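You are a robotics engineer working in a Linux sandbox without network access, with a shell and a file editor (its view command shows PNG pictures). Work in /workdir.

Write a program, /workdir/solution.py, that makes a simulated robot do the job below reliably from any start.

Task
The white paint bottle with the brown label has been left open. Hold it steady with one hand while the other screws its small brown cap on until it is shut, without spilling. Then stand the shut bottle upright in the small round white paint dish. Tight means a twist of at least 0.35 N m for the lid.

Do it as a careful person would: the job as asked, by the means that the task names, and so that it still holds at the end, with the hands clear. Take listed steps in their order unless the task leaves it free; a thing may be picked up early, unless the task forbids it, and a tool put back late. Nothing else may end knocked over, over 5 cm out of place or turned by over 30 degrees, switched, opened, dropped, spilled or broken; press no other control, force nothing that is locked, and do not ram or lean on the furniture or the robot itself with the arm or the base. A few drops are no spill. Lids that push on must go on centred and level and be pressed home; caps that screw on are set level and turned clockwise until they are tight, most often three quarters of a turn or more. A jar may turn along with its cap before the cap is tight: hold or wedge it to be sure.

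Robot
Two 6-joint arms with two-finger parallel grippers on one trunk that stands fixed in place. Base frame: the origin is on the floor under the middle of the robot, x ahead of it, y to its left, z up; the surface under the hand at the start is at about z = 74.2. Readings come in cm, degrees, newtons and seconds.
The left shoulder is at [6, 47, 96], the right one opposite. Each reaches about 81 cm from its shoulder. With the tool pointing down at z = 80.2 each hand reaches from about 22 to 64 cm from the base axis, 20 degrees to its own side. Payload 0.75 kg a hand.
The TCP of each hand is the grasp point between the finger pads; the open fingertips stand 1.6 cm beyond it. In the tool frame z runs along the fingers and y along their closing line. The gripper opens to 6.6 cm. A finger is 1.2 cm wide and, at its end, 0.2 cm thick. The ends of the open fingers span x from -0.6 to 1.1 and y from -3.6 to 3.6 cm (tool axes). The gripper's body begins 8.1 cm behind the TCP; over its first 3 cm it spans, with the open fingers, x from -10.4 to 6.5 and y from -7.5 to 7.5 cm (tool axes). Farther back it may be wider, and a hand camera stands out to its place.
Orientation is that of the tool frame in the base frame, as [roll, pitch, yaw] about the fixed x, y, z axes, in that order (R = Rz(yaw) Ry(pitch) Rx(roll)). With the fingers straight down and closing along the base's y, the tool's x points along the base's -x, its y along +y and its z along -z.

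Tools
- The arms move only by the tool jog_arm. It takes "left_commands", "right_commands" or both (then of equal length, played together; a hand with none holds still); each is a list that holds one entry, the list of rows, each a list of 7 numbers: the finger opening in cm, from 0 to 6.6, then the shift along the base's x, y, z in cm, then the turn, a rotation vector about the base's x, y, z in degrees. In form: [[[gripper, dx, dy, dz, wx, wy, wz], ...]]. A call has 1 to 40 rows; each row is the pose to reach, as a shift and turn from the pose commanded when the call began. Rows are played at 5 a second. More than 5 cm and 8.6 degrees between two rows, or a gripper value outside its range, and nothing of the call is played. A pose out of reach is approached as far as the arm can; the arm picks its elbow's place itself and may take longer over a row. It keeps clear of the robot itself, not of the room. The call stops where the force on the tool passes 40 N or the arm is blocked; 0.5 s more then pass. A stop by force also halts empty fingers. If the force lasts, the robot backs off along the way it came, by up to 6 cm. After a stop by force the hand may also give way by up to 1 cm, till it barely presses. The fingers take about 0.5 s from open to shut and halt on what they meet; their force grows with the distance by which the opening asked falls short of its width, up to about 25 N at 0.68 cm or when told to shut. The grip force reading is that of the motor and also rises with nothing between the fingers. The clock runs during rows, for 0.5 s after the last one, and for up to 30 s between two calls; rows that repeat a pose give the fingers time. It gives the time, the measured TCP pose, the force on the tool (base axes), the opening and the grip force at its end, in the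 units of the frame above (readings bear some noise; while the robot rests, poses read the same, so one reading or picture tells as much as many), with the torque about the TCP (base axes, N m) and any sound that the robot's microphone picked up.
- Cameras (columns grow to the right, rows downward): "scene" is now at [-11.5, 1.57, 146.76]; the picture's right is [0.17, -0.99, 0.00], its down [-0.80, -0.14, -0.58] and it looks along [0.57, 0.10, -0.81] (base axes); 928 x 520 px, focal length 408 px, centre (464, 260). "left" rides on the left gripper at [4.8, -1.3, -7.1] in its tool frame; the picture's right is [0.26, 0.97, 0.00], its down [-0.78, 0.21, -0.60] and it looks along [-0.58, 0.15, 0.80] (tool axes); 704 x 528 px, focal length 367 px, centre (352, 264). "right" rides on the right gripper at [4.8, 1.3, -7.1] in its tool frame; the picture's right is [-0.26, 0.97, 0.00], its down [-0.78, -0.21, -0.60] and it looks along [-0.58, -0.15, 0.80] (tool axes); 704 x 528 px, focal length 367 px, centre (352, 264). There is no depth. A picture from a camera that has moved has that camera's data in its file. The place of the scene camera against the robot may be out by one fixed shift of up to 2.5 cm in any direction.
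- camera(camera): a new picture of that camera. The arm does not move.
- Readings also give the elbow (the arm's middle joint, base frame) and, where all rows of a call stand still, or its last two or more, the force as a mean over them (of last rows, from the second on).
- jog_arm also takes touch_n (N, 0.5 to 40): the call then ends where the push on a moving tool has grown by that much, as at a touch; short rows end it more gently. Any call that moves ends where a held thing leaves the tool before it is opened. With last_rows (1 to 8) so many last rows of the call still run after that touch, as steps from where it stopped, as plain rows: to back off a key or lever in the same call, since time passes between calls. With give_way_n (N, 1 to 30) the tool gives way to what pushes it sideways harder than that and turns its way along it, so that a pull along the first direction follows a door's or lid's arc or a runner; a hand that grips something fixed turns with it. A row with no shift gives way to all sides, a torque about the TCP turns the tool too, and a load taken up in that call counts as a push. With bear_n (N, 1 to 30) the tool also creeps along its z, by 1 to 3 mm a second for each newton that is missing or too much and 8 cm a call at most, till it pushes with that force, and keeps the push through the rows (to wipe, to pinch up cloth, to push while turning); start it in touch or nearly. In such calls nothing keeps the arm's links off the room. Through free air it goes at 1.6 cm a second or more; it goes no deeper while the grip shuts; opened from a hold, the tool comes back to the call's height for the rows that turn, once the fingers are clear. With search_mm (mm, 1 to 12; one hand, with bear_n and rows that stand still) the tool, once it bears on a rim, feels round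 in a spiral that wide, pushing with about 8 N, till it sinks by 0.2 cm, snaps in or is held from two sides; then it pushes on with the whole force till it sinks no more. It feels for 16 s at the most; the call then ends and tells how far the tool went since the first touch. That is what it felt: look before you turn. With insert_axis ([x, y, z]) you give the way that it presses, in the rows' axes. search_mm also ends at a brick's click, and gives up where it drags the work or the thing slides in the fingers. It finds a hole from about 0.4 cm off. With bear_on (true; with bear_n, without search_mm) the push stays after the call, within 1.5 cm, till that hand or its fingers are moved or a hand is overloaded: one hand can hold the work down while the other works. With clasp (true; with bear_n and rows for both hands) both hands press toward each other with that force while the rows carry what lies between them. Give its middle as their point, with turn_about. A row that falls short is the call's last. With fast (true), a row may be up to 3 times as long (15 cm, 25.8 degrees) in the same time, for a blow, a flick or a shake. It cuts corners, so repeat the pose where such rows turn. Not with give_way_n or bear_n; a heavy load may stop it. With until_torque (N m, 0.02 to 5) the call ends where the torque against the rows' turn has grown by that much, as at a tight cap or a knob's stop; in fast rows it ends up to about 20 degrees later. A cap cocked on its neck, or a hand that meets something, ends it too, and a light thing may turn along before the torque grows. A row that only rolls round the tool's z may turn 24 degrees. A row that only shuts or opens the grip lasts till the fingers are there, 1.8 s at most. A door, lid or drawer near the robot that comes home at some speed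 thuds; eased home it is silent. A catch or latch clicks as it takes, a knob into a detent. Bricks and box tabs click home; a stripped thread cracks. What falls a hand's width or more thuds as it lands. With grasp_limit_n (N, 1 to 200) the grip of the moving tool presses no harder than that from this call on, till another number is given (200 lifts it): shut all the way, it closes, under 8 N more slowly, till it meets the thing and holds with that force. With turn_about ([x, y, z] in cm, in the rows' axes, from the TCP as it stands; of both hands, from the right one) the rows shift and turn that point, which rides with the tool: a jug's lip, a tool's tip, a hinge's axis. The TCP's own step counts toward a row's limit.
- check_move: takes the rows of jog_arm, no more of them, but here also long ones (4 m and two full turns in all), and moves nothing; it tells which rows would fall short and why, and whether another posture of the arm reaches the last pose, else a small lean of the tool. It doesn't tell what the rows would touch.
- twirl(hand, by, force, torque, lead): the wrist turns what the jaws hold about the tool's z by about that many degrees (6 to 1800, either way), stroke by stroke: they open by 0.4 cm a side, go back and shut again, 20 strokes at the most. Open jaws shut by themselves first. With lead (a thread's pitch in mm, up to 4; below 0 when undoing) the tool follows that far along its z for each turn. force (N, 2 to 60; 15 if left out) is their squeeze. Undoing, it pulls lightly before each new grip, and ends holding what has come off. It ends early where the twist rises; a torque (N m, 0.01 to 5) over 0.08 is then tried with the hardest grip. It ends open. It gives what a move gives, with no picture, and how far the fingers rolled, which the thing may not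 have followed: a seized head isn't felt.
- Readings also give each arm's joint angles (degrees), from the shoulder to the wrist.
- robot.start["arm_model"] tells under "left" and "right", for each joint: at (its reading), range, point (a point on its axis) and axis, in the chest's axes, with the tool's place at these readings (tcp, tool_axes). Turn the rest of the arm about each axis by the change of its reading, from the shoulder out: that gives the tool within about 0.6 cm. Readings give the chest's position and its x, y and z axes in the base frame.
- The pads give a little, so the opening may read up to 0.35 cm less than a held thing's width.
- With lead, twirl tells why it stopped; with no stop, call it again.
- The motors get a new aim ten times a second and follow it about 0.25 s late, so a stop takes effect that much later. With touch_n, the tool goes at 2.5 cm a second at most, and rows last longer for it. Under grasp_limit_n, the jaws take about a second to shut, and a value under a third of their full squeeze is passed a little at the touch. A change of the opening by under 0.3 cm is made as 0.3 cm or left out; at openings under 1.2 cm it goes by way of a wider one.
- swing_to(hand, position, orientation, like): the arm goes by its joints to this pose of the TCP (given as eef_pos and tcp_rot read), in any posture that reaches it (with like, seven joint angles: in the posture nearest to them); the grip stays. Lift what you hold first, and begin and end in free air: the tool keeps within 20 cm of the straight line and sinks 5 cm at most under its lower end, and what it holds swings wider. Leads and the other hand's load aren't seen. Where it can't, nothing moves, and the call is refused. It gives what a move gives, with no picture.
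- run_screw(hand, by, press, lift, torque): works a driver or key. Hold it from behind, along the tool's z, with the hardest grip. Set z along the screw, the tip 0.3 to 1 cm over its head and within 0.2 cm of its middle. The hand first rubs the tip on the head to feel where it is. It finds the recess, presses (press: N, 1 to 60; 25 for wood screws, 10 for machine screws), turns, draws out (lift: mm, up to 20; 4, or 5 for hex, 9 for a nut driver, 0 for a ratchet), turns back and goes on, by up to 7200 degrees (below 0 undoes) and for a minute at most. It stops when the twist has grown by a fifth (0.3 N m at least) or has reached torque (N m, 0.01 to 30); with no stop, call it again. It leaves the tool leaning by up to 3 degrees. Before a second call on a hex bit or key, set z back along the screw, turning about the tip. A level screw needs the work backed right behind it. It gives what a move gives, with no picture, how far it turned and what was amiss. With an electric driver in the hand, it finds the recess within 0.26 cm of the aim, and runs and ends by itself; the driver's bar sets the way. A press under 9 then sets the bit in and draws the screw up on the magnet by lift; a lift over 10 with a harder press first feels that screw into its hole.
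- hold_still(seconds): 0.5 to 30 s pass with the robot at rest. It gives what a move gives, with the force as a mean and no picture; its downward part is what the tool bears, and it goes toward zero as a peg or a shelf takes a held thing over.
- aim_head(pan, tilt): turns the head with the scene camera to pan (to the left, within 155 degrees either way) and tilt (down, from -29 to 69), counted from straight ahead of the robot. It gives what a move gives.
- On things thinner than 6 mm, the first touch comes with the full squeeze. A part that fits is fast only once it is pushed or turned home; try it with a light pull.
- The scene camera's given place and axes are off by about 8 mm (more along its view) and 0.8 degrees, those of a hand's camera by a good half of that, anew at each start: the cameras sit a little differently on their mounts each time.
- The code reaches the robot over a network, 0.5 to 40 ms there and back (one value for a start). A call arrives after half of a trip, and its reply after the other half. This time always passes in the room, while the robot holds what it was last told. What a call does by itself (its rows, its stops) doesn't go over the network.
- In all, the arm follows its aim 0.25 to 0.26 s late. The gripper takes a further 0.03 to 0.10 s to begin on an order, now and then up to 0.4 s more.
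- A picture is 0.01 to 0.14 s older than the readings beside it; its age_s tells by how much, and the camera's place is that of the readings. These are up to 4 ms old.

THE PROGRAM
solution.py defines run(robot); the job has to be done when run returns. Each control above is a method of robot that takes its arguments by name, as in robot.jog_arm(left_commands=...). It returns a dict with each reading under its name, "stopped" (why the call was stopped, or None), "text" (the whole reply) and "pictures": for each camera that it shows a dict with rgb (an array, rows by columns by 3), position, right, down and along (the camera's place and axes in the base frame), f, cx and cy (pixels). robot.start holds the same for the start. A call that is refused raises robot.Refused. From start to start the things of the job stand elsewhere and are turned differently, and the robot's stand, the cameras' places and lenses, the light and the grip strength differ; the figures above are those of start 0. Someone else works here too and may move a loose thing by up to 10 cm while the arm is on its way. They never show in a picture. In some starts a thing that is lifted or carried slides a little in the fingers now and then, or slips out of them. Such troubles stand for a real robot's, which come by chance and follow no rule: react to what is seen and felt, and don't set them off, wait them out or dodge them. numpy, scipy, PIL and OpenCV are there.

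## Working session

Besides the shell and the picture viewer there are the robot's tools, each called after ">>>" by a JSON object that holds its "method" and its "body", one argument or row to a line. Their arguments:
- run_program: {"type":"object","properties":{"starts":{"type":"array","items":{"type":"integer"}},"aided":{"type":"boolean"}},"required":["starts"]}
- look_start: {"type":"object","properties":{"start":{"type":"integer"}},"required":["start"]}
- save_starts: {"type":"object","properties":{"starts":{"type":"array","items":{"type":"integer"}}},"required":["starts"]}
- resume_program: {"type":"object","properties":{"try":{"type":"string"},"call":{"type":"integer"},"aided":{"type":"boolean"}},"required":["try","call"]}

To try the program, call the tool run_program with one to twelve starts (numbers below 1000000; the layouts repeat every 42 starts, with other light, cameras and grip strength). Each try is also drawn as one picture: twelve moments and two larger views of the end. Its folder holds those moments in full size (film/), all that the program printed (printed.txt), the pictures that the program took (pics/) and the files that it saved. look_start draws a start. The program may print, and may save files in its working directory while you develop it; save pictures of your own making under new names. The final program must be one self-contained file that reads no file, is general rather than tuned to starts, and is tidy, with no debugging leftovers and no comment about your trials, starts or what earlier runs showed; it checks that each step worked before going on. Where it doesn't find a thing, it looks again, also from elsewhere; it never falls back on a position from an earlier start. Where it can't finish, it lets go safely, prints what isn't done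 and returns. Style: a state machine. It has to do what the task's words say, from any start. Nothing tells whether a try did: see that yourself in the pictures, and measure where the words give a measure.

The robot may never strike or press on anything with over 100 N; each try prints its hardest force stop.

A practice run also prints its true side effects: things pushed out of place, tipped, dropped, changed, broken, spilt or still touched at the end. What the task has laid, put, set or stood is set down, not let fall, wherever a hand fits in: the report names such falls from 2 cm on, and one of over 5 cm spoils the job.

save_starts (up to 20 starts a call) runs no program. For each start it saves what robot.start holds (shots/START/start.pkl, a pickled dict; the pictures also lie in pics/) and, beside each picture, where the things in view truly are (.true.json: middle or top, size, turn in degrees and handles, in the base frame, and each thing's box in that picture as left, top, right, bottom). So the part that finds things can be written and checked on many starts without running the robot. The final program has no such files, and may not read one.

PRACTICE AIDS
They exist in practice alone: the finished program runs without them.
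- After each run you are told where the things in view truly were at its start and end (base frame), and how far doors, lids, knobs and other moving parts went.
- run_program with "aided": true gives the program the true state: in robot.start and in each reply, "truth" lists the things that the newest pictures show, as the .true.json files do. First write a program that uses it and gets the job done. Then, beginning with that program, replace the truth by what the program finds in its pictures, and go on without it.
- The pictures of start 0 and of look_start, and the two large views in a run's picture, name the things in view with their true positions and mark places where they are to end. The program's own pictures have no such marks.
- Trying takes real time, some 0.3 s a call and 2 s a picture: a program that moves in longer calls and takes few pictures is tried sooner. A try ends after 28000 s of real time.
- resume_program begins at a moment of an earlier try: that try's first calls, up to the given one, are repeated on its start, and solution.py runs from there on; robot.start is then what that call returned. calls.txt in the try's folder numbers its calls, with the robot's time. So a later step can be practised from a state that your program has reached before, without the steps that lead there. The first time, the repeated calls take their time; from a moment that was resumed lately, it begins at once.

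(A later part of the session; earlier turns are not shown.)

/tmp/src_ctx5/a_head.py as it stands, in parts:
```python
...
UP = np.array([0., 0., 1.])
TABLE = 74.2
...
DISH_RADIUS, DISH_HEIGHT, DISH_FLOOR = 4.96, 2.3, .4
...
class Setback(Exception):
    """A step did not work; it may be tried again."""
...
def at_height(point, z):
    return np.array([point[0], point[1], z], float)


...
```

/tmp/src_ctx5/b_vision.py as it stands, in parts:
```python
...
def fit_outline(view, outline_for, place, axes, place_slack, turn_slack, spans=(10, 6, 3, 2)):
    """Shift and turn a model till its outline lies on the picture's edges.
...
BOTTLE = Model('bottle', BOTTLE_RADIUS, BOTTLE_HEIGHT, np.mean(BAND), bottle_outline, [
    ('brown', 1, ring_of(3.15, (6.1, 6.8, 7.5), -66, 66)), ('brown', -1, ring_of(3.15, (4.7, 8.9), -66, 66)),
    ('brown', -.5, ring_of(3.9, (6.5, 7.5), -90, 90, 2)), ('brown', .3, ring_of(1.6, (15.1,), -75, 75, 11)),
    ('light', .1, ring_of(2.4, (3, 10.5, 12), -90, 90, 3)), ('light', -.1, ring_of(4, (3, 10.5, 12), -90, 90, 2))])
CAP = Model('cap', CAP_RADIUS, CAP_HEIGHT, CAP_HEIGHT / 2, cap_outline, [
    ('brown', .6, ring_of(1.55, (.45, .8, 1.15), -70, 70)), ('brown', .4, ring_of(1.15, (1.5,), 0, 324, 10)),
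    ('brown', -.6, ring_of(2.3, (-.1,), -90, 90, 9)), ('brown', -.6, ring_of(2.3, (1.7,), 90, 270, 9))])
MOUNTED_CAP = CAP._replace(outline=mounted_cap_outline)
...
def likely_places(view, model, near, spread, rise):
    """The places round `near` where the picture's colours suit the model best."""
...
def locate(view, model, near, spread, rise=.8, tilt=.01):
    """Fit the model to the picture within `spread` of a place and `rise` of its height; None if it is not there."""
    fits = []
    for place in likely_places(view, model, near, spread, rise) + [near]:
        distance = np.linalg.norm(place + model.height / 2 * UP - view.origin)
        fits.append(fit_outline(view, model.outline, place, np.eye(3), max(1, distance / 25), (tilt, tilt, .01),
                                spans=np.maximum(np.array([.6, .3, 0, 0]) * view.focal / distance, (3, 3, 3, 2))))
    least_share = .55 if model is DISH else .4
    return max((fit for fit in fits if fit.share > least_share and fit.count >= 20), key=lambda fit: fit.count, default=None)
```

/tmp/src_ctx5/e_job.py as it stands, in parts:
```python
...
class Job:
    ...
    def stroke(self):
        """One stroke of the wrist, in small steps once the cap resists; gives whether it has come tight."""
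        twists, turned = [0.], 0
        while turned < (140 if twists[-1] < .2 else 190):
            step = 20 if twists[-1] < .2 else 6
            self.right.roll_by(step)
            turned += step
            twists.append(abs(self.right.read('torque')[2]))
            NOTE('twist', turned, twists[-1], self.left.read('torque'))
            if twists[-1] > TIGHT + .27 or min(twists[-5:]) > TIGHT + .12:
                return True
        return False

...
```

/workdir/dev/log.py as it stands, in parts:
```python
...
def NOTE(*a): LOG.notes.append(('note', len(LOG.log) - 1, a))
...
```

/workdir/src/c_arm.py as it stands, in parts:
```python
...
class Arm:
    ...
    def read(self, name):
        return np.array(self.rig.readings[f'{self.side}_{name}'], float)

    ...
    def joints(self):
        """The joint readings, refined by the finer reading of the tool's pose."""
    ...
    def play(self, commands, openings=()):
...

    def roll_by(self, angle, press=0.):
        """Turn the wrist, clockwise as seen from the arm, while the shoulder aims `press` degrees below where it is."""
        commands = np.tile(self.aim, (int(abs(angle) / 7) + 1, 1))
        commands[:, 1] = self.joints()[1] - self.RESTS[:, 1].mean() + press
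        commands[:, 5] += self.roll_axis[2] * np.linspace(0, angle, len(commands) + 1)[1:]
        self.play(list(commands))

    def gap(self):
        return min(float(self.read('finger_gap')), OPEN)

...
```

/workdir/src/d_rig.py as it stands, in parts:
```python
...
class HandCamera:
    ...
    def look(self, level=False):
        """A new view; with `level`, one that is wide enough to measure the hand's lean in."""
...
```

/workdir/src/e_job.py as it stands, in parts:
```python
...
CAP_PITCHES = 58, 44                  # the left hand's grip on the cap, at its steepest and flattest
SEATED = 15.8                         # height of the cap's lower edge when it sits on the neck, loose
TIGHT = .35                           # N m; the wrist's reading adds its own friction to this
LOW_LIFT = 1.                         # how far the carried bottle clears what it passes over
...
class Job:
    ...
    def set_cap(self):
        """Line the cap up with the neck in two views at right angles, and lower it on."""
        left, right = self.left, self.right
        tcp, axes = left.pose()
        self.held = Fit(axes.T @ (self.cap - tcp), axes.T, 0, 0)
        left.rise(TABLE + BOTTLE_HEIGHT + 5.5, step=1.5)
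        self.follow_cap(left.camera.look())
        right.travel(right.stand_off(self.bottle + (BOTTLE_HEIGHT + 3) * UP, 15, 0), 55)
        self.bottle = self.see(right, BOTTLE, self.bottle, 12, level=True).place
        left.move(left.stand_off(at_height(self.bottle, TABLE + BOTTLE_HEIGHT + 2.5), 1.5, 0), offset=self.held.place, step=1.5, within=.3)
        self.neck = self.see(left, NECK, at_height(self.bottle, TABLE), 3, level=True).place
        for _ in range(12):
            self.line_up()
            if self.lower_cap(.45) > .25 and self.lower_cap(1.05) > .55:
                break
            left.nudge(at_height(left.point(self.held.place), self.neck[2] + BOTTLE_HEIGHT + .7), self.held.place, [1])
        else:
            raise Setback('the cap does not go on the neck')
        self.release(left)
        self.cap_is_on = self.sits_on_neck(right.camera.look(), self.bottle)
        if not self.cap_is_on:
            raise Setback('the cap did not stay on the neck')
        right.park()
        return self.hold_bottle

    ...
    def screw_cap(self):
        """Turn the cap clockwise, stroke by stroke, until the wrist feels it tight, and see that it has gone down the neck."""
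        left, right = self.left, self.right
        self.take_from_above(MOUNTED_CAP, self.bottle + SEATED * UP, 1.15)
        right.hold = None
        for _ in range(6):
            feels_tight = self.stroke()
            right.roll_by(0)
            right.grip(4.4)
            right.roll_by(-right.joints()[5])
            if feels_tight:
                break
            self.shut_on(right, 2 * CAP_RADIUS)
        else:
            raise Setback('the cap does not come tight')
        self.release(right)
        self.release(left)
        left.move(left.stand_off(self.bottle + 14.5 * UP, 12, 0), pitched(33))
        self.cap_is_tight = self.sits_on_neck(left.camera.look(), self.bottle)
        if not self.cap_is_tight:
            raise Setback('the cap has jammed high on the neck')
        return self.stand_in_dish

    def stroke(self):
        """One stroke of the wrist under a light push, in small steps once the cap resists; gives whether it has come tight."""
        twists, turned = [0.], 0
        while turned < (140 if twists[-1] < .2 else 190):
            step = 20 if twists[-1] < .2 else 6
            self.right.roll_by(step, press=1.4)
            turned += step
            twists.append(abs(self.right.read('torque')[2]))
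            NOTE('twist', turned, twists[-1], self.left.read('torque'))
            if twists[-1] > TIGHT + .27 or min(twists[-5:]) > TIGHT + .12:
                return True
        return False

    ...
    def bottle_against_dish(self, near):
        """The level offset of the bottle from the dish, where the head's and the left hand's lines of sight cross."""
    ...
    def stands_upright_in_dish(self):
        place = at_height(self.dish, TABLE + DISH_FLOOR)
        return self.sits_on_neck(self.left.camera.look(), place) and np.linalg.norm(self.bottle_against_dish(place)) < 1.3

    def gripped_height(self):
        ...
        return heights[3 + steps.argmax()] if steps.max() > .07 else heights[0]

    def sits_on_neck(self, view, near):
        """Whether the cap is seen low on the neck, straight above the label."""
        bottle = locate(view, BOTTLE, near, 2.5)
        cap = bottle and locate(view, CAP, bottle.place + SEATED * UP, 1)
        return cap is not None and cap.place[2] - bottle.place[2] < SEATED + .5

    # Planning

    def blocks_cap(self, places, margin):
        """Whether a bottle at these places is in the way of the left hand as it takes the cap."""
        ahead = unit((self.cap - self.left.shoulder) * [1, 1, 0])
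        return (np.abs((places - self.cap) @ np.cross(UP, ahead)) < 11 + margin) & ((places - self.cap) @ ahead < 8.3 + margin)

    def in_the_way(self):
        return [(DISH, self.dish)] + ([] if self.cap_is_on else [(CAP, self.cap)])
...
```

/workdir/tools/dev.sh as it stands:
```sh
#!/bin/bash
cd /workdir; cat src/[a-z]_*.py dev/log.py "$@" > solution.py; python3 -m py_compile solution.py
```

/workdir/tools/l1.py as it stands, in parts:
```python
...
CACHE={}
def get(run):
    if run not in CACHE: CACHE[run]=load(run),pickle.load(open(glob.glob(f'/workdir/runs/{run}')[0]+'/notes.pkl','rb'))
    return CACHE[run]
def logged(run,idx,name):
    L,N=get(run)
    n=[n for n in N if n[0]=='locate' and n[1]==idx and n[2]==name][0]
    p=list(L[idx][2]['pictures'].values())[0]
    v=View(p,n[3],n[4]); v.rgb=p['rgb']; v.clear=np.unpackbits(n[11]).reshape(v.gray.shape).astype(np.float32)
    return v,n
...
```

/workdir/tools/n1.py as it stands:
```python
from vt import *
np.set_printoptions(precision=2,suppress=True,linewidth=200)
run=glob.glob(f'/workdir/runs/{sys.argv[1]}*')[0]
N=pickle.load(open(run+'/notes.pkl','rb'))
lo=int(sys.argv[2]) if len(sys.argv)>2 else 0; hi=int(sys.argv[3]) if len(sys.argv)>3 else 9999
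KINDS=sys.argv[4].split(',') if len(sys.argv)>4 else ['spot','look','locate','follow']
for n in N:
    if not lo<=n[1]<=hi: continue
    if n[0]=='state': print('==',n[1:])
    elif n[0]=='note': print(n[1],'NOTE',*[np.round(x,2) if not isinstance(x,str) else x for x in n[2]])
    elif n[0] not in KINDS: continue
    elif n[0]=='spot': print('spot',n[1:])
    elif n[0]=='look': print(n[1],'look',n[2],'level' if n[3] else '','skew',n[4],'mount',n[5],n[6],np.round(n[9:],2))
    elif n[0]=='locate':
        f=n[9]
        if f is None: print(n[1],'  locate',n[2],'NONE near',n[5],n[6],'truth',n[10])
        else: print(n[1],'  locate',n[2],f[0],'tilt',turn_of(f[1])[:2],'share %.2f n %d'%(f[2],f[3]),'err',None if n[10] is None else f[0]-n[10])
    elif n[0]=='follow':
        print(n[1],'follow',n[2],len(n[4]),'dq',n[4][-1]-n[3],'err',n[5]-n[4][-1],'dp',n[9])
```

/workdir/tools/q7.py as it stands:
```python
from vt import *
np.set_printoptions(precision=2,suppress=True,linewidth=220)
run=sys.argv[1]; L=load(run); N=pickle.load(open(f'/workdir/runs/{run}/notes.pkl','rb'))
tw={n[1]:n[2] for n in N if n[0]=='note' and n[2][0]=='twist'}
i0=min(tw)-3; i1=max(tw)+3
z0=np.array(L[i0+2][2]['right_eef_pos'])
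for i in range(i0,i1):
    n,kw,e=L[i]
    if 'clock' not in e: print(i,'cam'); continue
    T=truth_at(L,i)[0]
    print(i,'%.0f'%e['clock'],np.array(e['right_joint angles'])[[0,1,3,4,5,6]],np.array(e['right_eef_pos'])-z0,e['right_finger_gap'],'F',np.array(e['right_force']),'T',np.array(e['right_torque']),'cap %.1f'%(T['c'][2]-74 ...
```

```bash
cd /workdir/tools && python3 l1.py 035_start142:137:cap 035_start200:119:cap 035_start203:150:cap 035_start201:134:cap; python3 n1.py 035_start201 225 260 locate 2>/dev/null | cut -c1-220
```

```text
035_start142:137:cap (array([43.31, -9.66, 89.94]), np.float64(0.575), 46) near [42.8  -9.02 90.08] cands [array([42.85, -9.12, 89.68]), array([42.1 , -8.07, 89.68]), array([ 43.75, -10.02,  89.68])]
035_start200:119:cap (array([37.94, -5.07, 89.92]), np.float64(0.55), 44) near [37.21 -4.2  90.03] cands [array([37.11, -4.  , 89.63]), array([38.01, -5.05, 89.63]), array([36.21, -3.25, 89.23])]
035_start203:150:cap (array([38.66, -6.39, 89.97]), np.float64(0.6125), 49) near [38.25 -5.91 90.1 ] cands [array([38.75, -6.61, 89.7 ]), array([38.  , -5.41, 89.7 ]), array([39.2 , -4.96, 89.7 ])]
035_start201:134:cap (array([39.32, -5.65, 90.07]), np.float64(0.575), 46) near [39.11 -5.44 90.22] cands [array([38.56, -4.64, 89.82]), array([39.31, -5.84, 89.82]), array([39.76, -4.49, 89.82])]
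231   locate bottle [39.22 -5.51 74.4 ] tilt [-0.  0.] share 0.85 n 68 err [0.02 0.19 0.2 ]
231   locate cap NONE near [39.22 -5.51 90.2 ] 1 truth [39.2 -5.7 89.8]
== (231, 'let_go', 439.9)
== (240, 'survey', 467.2)
244   locate bottle [37.89 -5.61 75.83] tilt [-0. -0.] share 0.73 n 47 err [-1.31  0.09  1.63]
247   locate bottle [39.17 -5.7  74.39] tilt [-0. -0.] share 0.80 n 51 err [-0.03 -0.    0.19]
249   locate bottle [37.87 -5.65 75.87] tilt [-0. -0.] share 0.73 n 47 err [-1.33  0.05  1.67]
249   locate cap [36.05 -5.43 93.15] tilt [-0. -0.] share 0.79 n 63 err [-3.15  0.27  3.35]
249   locate dish [25.91 -8.1  76.74] tilt [-0. -0.] share 0.97 n 87 err [-1.79  0.1   2.49]
== (249, 'bring_bottle', 477.8)
== (249, 'work_spot', 477.8)
== (249, 'hold_bottle', 477.8)
252   locate bottle [39.13 -5.65 74.4 ] tilt [-0. -0.] share 0.78 n 50 err [-0.07  0.05  0.2 ]
254   locate bottle [39.27 -5.45 74.4 ] tilt [ 0. -0.] share 0.83 n 65 err [0.07 0.25 0.2 ]
256   locate bottle NONE near [39.27 -5.45 74.4 ] 2.5 truth [39.2 -5.7 74.2]
== (256, 'let_go', 491.3)
```

View /workdir/view/a.png

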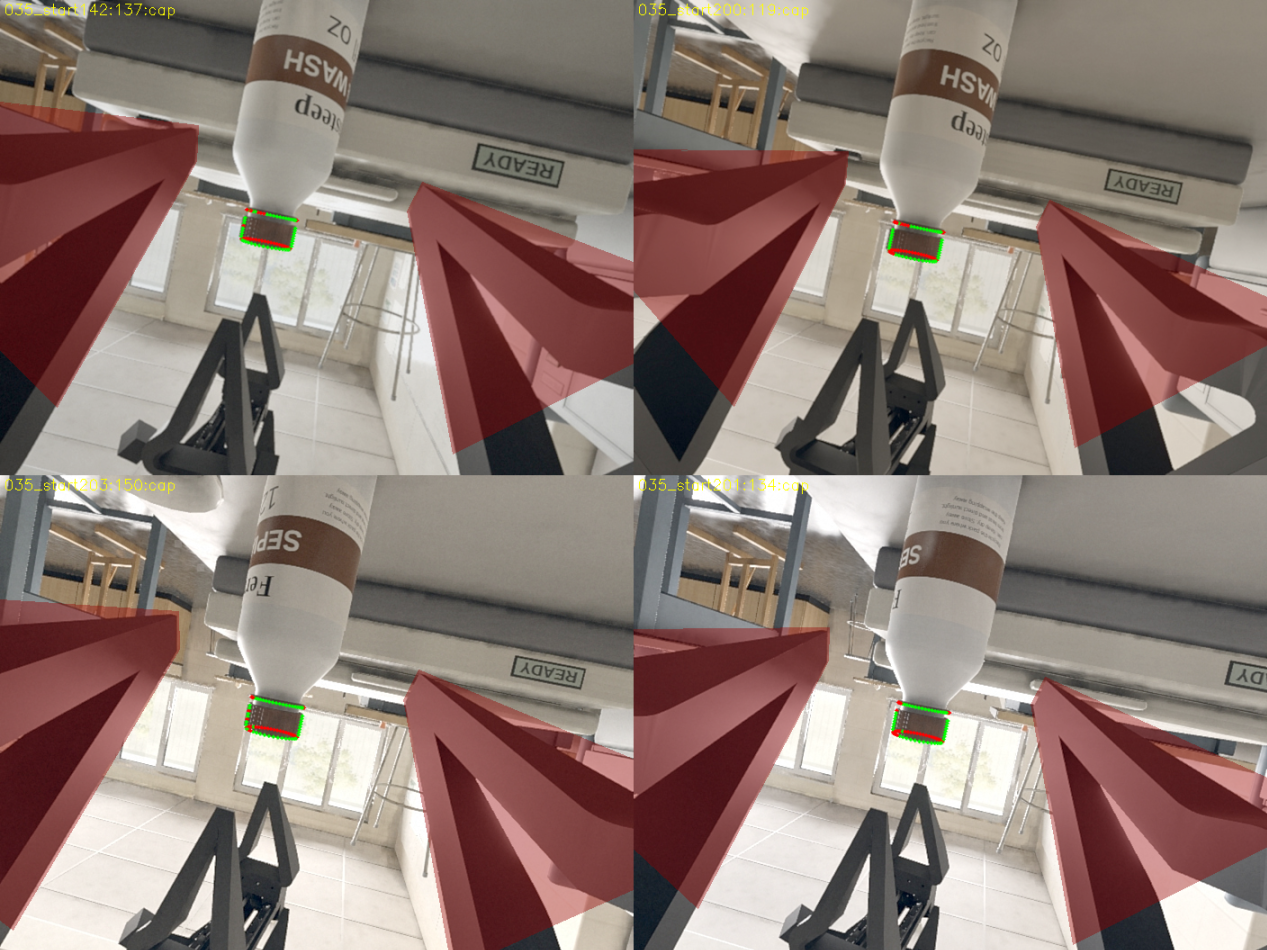

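```bash
cd /workdir/tools && cat > q9.py <<'EOF'
from l1 import *
import os
for r in [r for a in sys.argv[1:] for r in sorted(glob.glob(f'/workdir/runs/{a}*'))]:
    run=os.path.basename(r); L,N=get(run)
    loc=[n for n in N if n[0]=='locate']; out=[]
    for a,b in zip(loc,loc[1:]):
        if a[2]=='bottle' and b[2]=='cap' and a[1]==b[1] and b[6]==1 and a[9] is not None:
            v,n=logged(run,a[1],'cap'); P=a[9][0]
            f=locate(v,MOUNTED_CAP,P+SEATED*UP,1)
            g=fit_outline(v,mounted_cap_outline,P+SEATED*UP,np.eye(3),(.1,.1,.6),.01)
            out.append('[%d t%.1f '%(a[1],b[10][2]-a[10][2])+('None' if f is None else '%.2f/%.2f'%(f.place[2]-P[2],f.share))+' %.2f/%.2f]'%(g.place[2]-P[2],g.share))
    print(run,*out[:4]); CACHE.clear()
EOF
python3 q9.py 035 034; python3 l1.py 035_start201:256:bottle 035_start201:254:bottle
```

```text
035_start117 [69 t15.8 15.85/0.60 15.81/0.59] [123 t15.6 15.64/0.56 15.61/0.50] [171 t15.5 15.68/0.51 15.61/0.49] [201 t15.5 None 16.10/0.35]
035_start142 [82 t15.9 15.87/0.64 15.85/0.61] [137 t15.6 15.66/0.57 15.59/0.47] [186 t15.6 15.62/0.51 15.60/0.50] [251 t15.6 15.62/0.57 15.59/0.46]
035_start200 [67 t15.8 15.86/0.60 15.84/0.56] [119 t15.6 15.69/0.55 15.59/0.46] [175 t15.6 15.64/0.61 15.61/0.59] [224 t15.5 15.71/0.56 15.61/0.57]
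035_start201 [74 t15.8 15.89/0.66 15.84/0.62] [134 t15.6 15.65/0.57 15.62/0.54] [183 t15.6 15.68/0.49 15.60/0.45] [231 t15.6 15.70/0.57 15.62/0.49]
035_start202 [86 t15.8 15.11/0.66 15.88/0.57] [144 t15.6 15.63/0.59 15.62/0.53] [182 t15.6 15.89/0.60 15.59/0.60]
035_start203 [95 t15.8 15.92/0.56 15.88/0.59] [150 t15.6 15.67/0.61 15.61/0.53] [183 t15.6 None 15.65/0.36]
035_start204 [85 t15.8 16.01/0.54 15.90/0.55] [134 t15.6 15.63/0.56 15.62/0.54] [167 t15.6 15.63/0.45 15.57/0.45]
035_start205 [76 t15.8 15.95/0.61 15.88/0.60] [136 t15.6 15.61/0.57 15.61/0.56] [199 t15.6 None 15.71/0.38]
035_start206 [74 t15.8 14.94/0.53 15.80/0.53] [127 t15.6 15.62/0.57 15.62/0.56] [181 t15.6 15.66/0.57 15.62/0.41] [229 t15.5 15.69/0.65 15.61/0.55]
035_start207 [75 t15.8 15.80/0.57 15.82/0.57] [127 t15.6 15.62/0.59 15.62/0.56] [163 t15.6 None 16.18/0.39]
035_start208 [89 t15.8 15.92/0.55 15.86/0.54] [146 t15.6 15.66/0.66 15.61/0.47] [177 t15.6 15.11/0.44 15.96/0.40]
035_start83 [56 t15.8 15.89/0.62 15.86/0.60] [109 t15.6 15.63/0.56 15.61/0.54] [157 t15.6 15.63/0.54 15.62/0.50] [194 t15.6 14.54/0.42 16.11/0.39]
034_start106 [76 t15.9 15.82/0.61 15.83/0.60] [161 t15.6 15.97/0.49 15.66/0.49]
034_start109 [92 t15.8 15.91/0.55 15.84/0.55] [209 t15.6 None 16.06/0.31]
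034_start112 [68 t15.8 15.86/0.61 15.83/0.61] [167 t15.6 None 15.94/0.39]
034_start117 [75 t15.8 15.86/0.59 15.83/0.59]
034_start121 [73 t15.8 15.91/0.62 15.85/0.61] [165 t15.6 None 16.28/0.38]
034_start125 [47 t15.8 15.88/0.61 15.82/0.57] [143 t15.6 15.66/0.41 16.08/0.40]
034_start132 [79 t15.8 16.35/0.56 15.84/0.61] [167 t15.6 16.02/0.42 16.13/0.40]
034_start138 [71 t15.8 15.87/0.59 15.84/0.57] [156 t15.6 15.77/0.56 15.56/0.57]
034_start142 [83 t15.8 15.84/0.62 15.85/0.64] [189 t15.6 15.49/0.47 16.07/0.40]
034_start152 [85 t15.8 15.00/0.60 15.86/0.56] [166 t15.6 15.73/0.46 15.52/0.45]
034_start159 [86 t15.8 15.83/0.61 15.81/0.61] [171 t15.6 15.80/0.47 15.63/0.49]
034_start163 [81 t15.8 15.95/0.62 15.85/0.60] [207 t15.6 15.84/0.42 16.03/0.28]
035_start201:256:bottle (array([39.24, -5.35, 74.34]), np.float64(0.603448275862069), 35) near [39.27 -5.45 74.4 ] cands [array([41.72, -7.35, 74.  ]), array([39.47, -4.65, 74.8 ]), array([38.12, -4.5 , 74.4 ])]
035_start201:254:bottle (array([39.27, -5.45, 74.4 ]), np.float64(0.8461538461538461), 66) near [39.13 -5.65 74.4 ] cands [array([38.33, -4.45, 75.2 ]), array([40.33, -6.85, 73.6 ]), array([39.13, -5.25, 74.4 ])]
```

View /workdir/view/a.png

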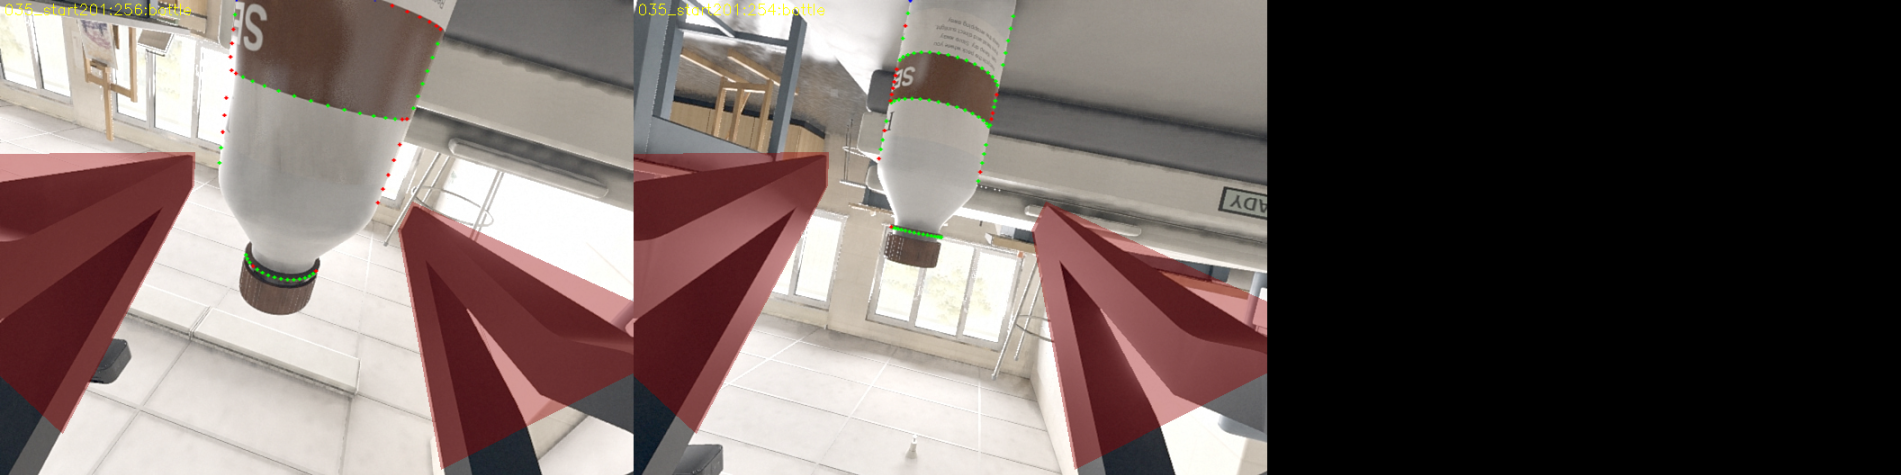

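```bash
cd /workdir/tools && python3 q7.py 035_start200 | head -26 | cut -c1-110; cat > q10.py <<'EOF'
from l1 import *
import os
rng=np.random.default_rng(0)
def locate2(view, model, near, spread, rise=.8, tilt=.01):
    fits = []
    for place,doubt in [(p,.6) for p in likely_places(view, model, near, spread, rise)] + [(near,.6),(near,.25)]:
        distance = np.linalg.norm(place + model.height / 2 * UP - view.origin)
        fits.append(fit_outline(view, model.outline, place, np.eye(3), max(1, distance / 25), (tilt, tilt, .01),
                                spans=np.maximum(np.array([doubt, doubt/2, 0, 0]) * view.focal / distance, (3, 3, 3, 2))))
    return fits
for r in [r for a in sys.argv[1:] for r in sorted(glob.glob(f'/workdir/runs/{a}*'))]:
    run=os.path.basename(r); L,N=get(run)
    out=[]
    for n in [n for n in N if n[0]=='locate' and n[2]=='bottle' and n[6]==2.5 and np.linalg.norm(n[3]-n[5]-[0,0,8])<17][:3]:
        v,_=logged(run,n[1],'bottle')
        fs=locate2(v,BOTTLE,n[5]+rng.normal(0,.1,3),2.5)
        out.append('[%d %s | '%(n[1],'None' if n[9] is None else n[9][3])+' '.join(str(f.count) for f in fs)+']')
    print(run,*out); CACHE.clear()
EOF
python3 q10.py 035 034
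```

```text
88 cam
89 161 [53.  39.2 57.3  0.9 84.9 -0.2] [-0.01 -0.02 -0.08] 6.6 F [5.7 7.5 2.8] T [-0.35  0.18  0.04] cap 15.8 
90 164 [53.  39.2 57.1  0.9 85.  -0.2] [0. 0. 0.] 3.27 F [-7.3 -9.2 -0.2] T [ 0.33 -0.11  0.  ] cap 15.9 
91 166 [53.  39.3 57.   1.  85.1 19.2] [-0.04  0.04 -0.02] 3.27 F [-13.5 -16.4   2.2] T [ 0.24 -0.28  0.06] ca
92 167 [53.1 39.4 56.9  1.1 85.1 39.3] [-0.04  0.07 -0.06] 3.27 F [-4.5 -5.7  4.8] T [-0.02  0.01  0.05] cap 1
93 168 [53.1 39.5 56.8  1.1 85.2 59.6] [-0.07  0.15 -0.08] 3.27 F [-12.3 -17.5   1.9] T [ 0.55 -0.2   0.06] ca
94 169 [53.1 39.5 56.7  1.2 85.1 79.3] [-0.06  0.2  -0.1 ] 3.27 F [-11.2 -11.3   4.5] T [ 0.23 -0.09  0.06] ca
95 170 [53.1 39.6 56.7  1.2 85.  99.1] [-0.02  0.24 -0.14] 3.27 F [-1.1 -1.  10.5] T [0.   0.17 0.08] cap 15.7
96 172 [ 53.1  39.6  56.7   1.1  84.8 119.4] [ 0.01  0.26 -0.16] 3.27 F [2.8 4.4 9.8] T [0.05 0.14 0.09] cap 1
97 173 [ 53.1  39.6  56.7   1.   84.8 139.3] [ 0.05  0.27 -0.16] 3.27 F [ 8.6 12.  13.7] T [-0.12  0.22  0.04]
98 174 [ 53.1  39.6  56.7   1.   84.9 139.6] [ 0.03  0.25 -0.16] 3.27 F [-3.5 -4.5  0.8] T [ 0.57 -0.33  0.08]
99 175 [ 53.1  39.6  56.7   0.9  85.4 139.9] [-0.08  0.06 -0.16] 4.35 F [4.1 3.8 3.1] T [-0.22  0.3   0.06] ca
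100 180 [53.1 39.6 57.4  0.9 84.7  0.5] [-0.04 -0.01 -0.57] 4.35 F [-1.1 -2.3 -0.8] T [ 0.14  0.   -0.03] cap 
101 182 [53.1 39.6 57.3  0.8 85.   0.2] [-0.07 -0.05 -0.52] 3.18 F [-2.1 -2.   0.1] T [-0.26  0.11 -0.02] cap 
102 183 [53.1 39.6 57.3  1.1 84.9 19.5] [-0.14  0.04 -0.51] 3.18 F [-4.6 -4.4  6.9] T [-0.16  0.26  0.05] cap 
103 184 [53.2 39.8 57.   1.1 85.  39.5] [-0.15  0.1  -0.53] 3.18 F [-2.9 -5.8  8.1] T [-0.05  0.38  0.07] cap 
104 186 [53.2 39.8 57.   1.1 84.9 59.6] [-0.16  0.15 -0.55] 3.18 F [-8.3 -9.1  3.7] T [0.23 0.2  0.06] cap 15.
105 187 [53.2 39.9 56.9  1.2 84.8 79.4] [-0.12  0.23 -0.6 ] 3.18 F [ 5.8  9.7 12.7] T [0.08 0.33 0.06] cap 15.
106 188 [53.2 40.  56.9  1.2 84.8 99.6] [-0.12  0.25 -0.62] 3.18 F [1.4 3.3 8.5] T [ 0.13 -0.07  0.09] cap 15.
107 189 [ 53.2  40.2  56.6   1.2  85.1 118. ] [-0.1   0.26 -0.64] 3.18 F [-0.2 -0.3  7.6] T [ 0.05 -0.07  0.48
108 190 [ 53.2  40.2  56.6   1.1  85.  123.4] [-0.08  0.27 -0.65] 3.18 F [ 5.9  8.3 13.4] T [-0.08  0.12  0.63
109 190 [ 53.2  40.1  56.6   1.1  85.  123.6] [-0.09  0.26 -0.65] 3.18 F [15.1 21.7  9.1] T [-0.1   0.05  0.56
110 192 [ 53.1  40.1  57.7   0.9  84.8 126. ] [-0.18 -0.16 -1.16] 4.38 F [1.4 3.8 0.3] T [-0.15  0.   -0.01] c
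111 197 [53.  40.1 57.   0.8 84.9  0.7] [ 0.05 -0.01 -0.83] 4.38 F [4.3 5.  1. ] T [ 0.1  -0.02 -0.02] cap 15.
112 198 [53.  40.1 57.   0.7 84.9  0.4] [ 0.04 -0.01 -0.84] 4.38 F [ 0.2 -0.9 -0.2] T [ 0.1  -0.02 -0.01] cap 
113 203 [53.2 40.2 47.   0.6 95.3  0. ] [0.05 0.1  4.33] 4.38 F [-7.8 -9.8 -4.7] T [ 0.08 -0.17 -0.03] cap 15.
035_start117 [16 31 | 13 19 19 31 31] [79 39 | 23 39 11 38 38] [148 34 | 11 11 27 35 35]
035_start142 [16 36 | 14 15 17 36 36] [92 37 | 20 38 37 37 37] [162 35 | 26 16 35 36 36]
035_start200 [17 40 | 16 40 40 40 40] [77 41 | 17 14 8 42 42] [144 35 | 13 23 7 34 35]
035_start201 [16 36 | 6 36 19 36 36] [84 42 | 19 10 41 41 40] [159 33 | 32 16 12 34 35]
035_start202 [19 34 | 18 34 13 34 35] [96 38 | 7 11 16 38 38]
035_start203 [105 30 | 21 7 31 31 31]
035_start204 [16 42 | 42 26 16 42 42] [95 40 | 13 23 39 40 40]
035_start205 [16 39 | 39 17 5 39 39] [86 41 | 42 14 10 42 42]
035_start206 [16 36 | 20 18 34 34 35] [84 42 | 43 17 41 41 42] [152 31 | 31 15 31 31 36]
035_start207 [16 39 | 15 39 39 39 39] [85 38 | 38 38 20 38 38]
035_start208 [16 51 | 50 12 5 50 50] [99 42 | 18 14 9 42 42]
035_start83 [66 37 | 33 33 20 33 33] [134 34 | 18 32 28 34 32]
034_start106 [16 34 | 35 35 20 35 35] [86 38 | 27 18 38 38 38]
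034_start109 [102 34 | 18 4 17 34 34]
034_start112 [78 35 | 35 21 35 35 35]
034_start117 [16 32 | 6 10 32 32 32] [85 38 | 39 13 20 38 38] [182 40 | 40 11 40 40 40]
034_start121 [16 43 | 43 43 12 43 43] [83 43 | 17 21 42 42 42]
034_start125 [57 38 | 20 40 39 38 38]
034_start132 [16 41 | 41 7 7 41 41] [89 46 | 23 13 22 45 46]
034_start138 [16 36 | 14 7 5 35 35] [81 39 | 19 39 23 38 38]
034_start142 [16 35 | 21 36 10 36 36] [93 39 | 21 40 14 39 39]
034_start152 [16 35 | 32 12 32 32 33] [95 33 | 21 33 15 34 33]
034_start159 [16 33 | 17 14 21 33 33] [96 38 | 38 19 19 38 37]
034_start163 [16 41 | 4 42 10 42 42] [91 46 | 46 18 15 46 46]Traceback (most recent call last):
  File "/workdir/tools/q7.py", line 11, in <module>
    print(i,'%.0f'%e['clock'],np.array(e['right_joint angles'])[[0,1,3,4,5,6]],np.array(e['right_eef_pos'])-z0,e['right_finger_gap'],'F',np.array(e['right_force']),'T',np.array(e['right_torque']),'cap %.1f'%(T['c'][2]-74.2), tw.get(i,['',''])[1])
    ~~~~~^^^^^^^^^^^^^^^^^^^^^^^^^^^^^^^^^^^^^^^^^^^^^^^^^^^^^^^^^^^^^^^^^^^^^^^^^^^^^^^^^^^^^^^^^^^^^^^^^^^^^^^^^^^^^^^^^^^^^^^^^^^^^^^^^^^^^^^^^^^^^^^^^^^^^^^^^^^^^^^^^^^^^^^^^^^^^^^^^^^^^^^^^^^^^^^^^^^^^^^^^^^^^^^^^^^^^^^^^^^^^^^^^^^^^^^^^^^^^
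BrokenPipeError: [Errno 32] Broken pipe
```

```bash
cd /workdir && python3 - <<'EOF'
p='src/c_arm.py'; s=open(p).read()
old=s[s.index('    def roll_by(self, angle, press=0.):'):s.index('    def gap(self):')]
new='''    def bear_down(self, angle):
        """Aim the shoulder this far below where it rests, so that the hand pushes down lightly."""
        self.play([self.joints() - self.RESTS.mean(axis=0) + [0, angle, 0, 0, 0, 0]])

    def roll_by(self, angle):
        """Turn the wrist alone, clockwise as seen from the arm."""
        steps = np.linspace(0, angle, int(abs(angle) / 7) + 2)[1:, None]
        self.play(list(self.aim + steps * [0, 0, 0, 0, 0, self.roll_axis[2]]))

'''
s=s.replace(old,new); open(p,'w').write(s)

p='src/e_job.py'; s=open(p).read()
def rep(a,b):
    global s
    assert s.count(a)==1,a
    s=s.replace(a,b)
rep('''        right.hold = None
        for _ in range(6):
            feels_tight = self.stroke()
            right.roll_by(0)
''','''        right.hold = None
        right.bear_down(.8)
        for _ in range(6):
            feels_tight = self.stroke()
''')
rep('self.right.roll_by(step, press=1.4)','self.right.roll_by(step)')
rep('One stroke of the wrist under a light push, in small steps','One stroke of the wrist, in small steps')
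rep('''        self.cap_is_tight = self.sits_on_neck(left.camera.look(), self.bottle)
        if not self.cap_is_tight:
            raise Setback('the cap has jammed high on the neck')
''','''        self.cap_is_tight = self.cap_height(left.camera.look()) < (SEATED + SHUT) / 2
        if not self.cap_is_tight:
            raise Setback('the cap is not seen to have gone down the neck')
''')
rep('self.cap_is_on = self.sits_on_neck(right.camera.look(), self.bottle)','self.cap_is_on = self.cap_height(right.camera.look()) < SEATED + .4')
rep(s[s.index('    def sits_on_neck('):s.index('    # Planning')],'''    def cap_height(self, view):
        """How high the cap's lower edge is on the bottle in a near view; infinite if no cap is seen there."""
        bottle = locate(view, BOTTLE, self.bottle, 2.5)
        cap = bottle and fit_outline(view, mounted_cap_outline, bottle.place + SEATED * UP, np.eye(3), (.1, .1, .6), .01)
        height = cap.place[2] - bottle.place[2] if cap and cap.share > .3 else np.inf
        NOTE('cap height', height, cap and cap.share)
        return height

''')
rep('''        place = at_height(self.dish, TABLE + DISH_FLOOR)
        return self.sits_on_neck(self.left.camera.look(), place) and np.linalg.norm(self.bottle_against_dish(place)) < 1.3
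''','''        """Whether the cap is seen straight above the label, and the label over the middle of the dish."""
        view, place = self.left.camera.look(), at_height(self.dish, TABLE + DISH_FLOOR)
        bottle = locate(view, BOTTLE, place, 2.5)
        cap = bottle and locate(view, CAP, bottle.place + SEATED * UP, 1)
        return cap is not None and np.linalg.norm(self.bottle_against_dish(place)) < 1.3
''')
rep('''SEATED = 15.8                         # height of the cap's lower edge when it sits on the neck, loose
''','''SEATED, SHUT = 15.85, 15.6            # height of the cap's lower edge on the neck, loose and screwed down
''')
open(p,'w').write(s)

p='src/b_vision.py'; s=open(p).read()
rep('''    for place in likely_places(view, model, near, spread, rise) + [near]:
''','''    for place, doubt in [(place, .6) for place in likely_places(view, model, near, spread, rise) + [near]] + [(near, .25)]:
''')
rep('np.array([.6, .3, 0, 0]) * view.focal / distance','doubt * np.array([1, .5, 0, 0]) * view.focal / distance')
open(p,'w').write(s)
EOF
grep -n "SEATED\|sits_on_neck" src/*.py
cd tools && cat > q11.py <<'EOF'
# cap_height on views of the open neck (must not pass)
from l1 import *
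import os
for r in [r for a in sys.argv[1:] for r in sorted(glob.glob(f'/workdir/runs/{a}*'))]:
    run=os.path.basename(r); L,N=get(run)
    i0=[n[1] for n in N if n[0]=='state' and n[2]=='set_cap'][0]
    n=[n for n in N if n[0]=='locate' and n[2]=='bottle' and n[1]>i0 and n[6]==12][0]
    v,_=logged(run,n[1],'bottle'); P=n[9][0]
    g=fit_outline(v,mounted_cap_outline,P+15.85*UP,np.eye(3),(.1,.1,.6),.01)
    print(run[4:],'%.2f/%.2f'%(g.place[2]-P[2],g.share),end='; '); CACHE.clear()
EOF
cd .. && tools/dev.sh && cd tools && python3 q11.py 035 034
```

```text
src/e_job.py:7:SEATED, SHUT = 15.85, 15.6            # height of the cap's lower edge on the neck, loose and screwed down
src/e_job.py:58:        self.cap_is_on = locate(view, CAP, self.bottle + SEATED * UP, 2, 0) is not None
src/e_job.py:76:                model, height, depth = (MOUNTED_CAP, SEATED, 1.9) if self.cap_is_on else (NECK, 0, 1.15)
src/e_job.py:125:        self.cap_is_on = self.cap_height(right.camera.look()) < SEATED + .4
src/e_job.py:163:        self.take_from_above(MOUNTED_CAP, self.bottle + SEATED * UP, 1.15)
src/e_job.py:178:        self.cap_is_tight = self.cap_height(left.camera.look()) < (SEATED + SHUT) / 2
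src/e_job.py:204:        self.take_from_above(MOUNTED_CAP, self.bottle + SEATED * UP, 1.9, self.dish)
src/e_job.py:325:        cap = bottle and locate(view, CAP, bottle.place + SEATED * UP, 1)
src/e_job.py:348:        cap = bottle and fit_outline(view, mounted_cap_outline, bottle.place + SEATED * UP, np.eye(3), (.1, .1, .6), .01)
start117 15.46/0.29; start142 15.46/0.26; start200 15.47/0.30; start201 15.47/0.29; start202 15.47/0.26; start203 15.47/0.26; start204 15.47/0.29; start205 15.47/0.30; start206 15.47/0.29; start207 15.47/0.30; start208 15.46/0.25; start83 15.47/0.26; start106 15.46/0.30; start109 15.46/0.30; start112 15.47/0.28; start117 15.47/0.28; start121 15.47/0.29; start125 15.47/0.29; start132 15.47/0.29; start138 15.47/0.30; start142 15.47/0.30; start152 15.47/0.30; start159 15.47/0.29; start163 15.47/0.28; 
```

```bash
cd /workdir && sed -i 's/if cap and cap.share > .3 else np.inf/if cap and cap.share > .35 else np.inf/' src/e_job.py && tools/dev.sh && grep -n "cap.share > .35" solution.py
```

```text
1076:        height = cap.place[2] - bottle.place[2] if cap and cap.share > .35 else np.inf
```

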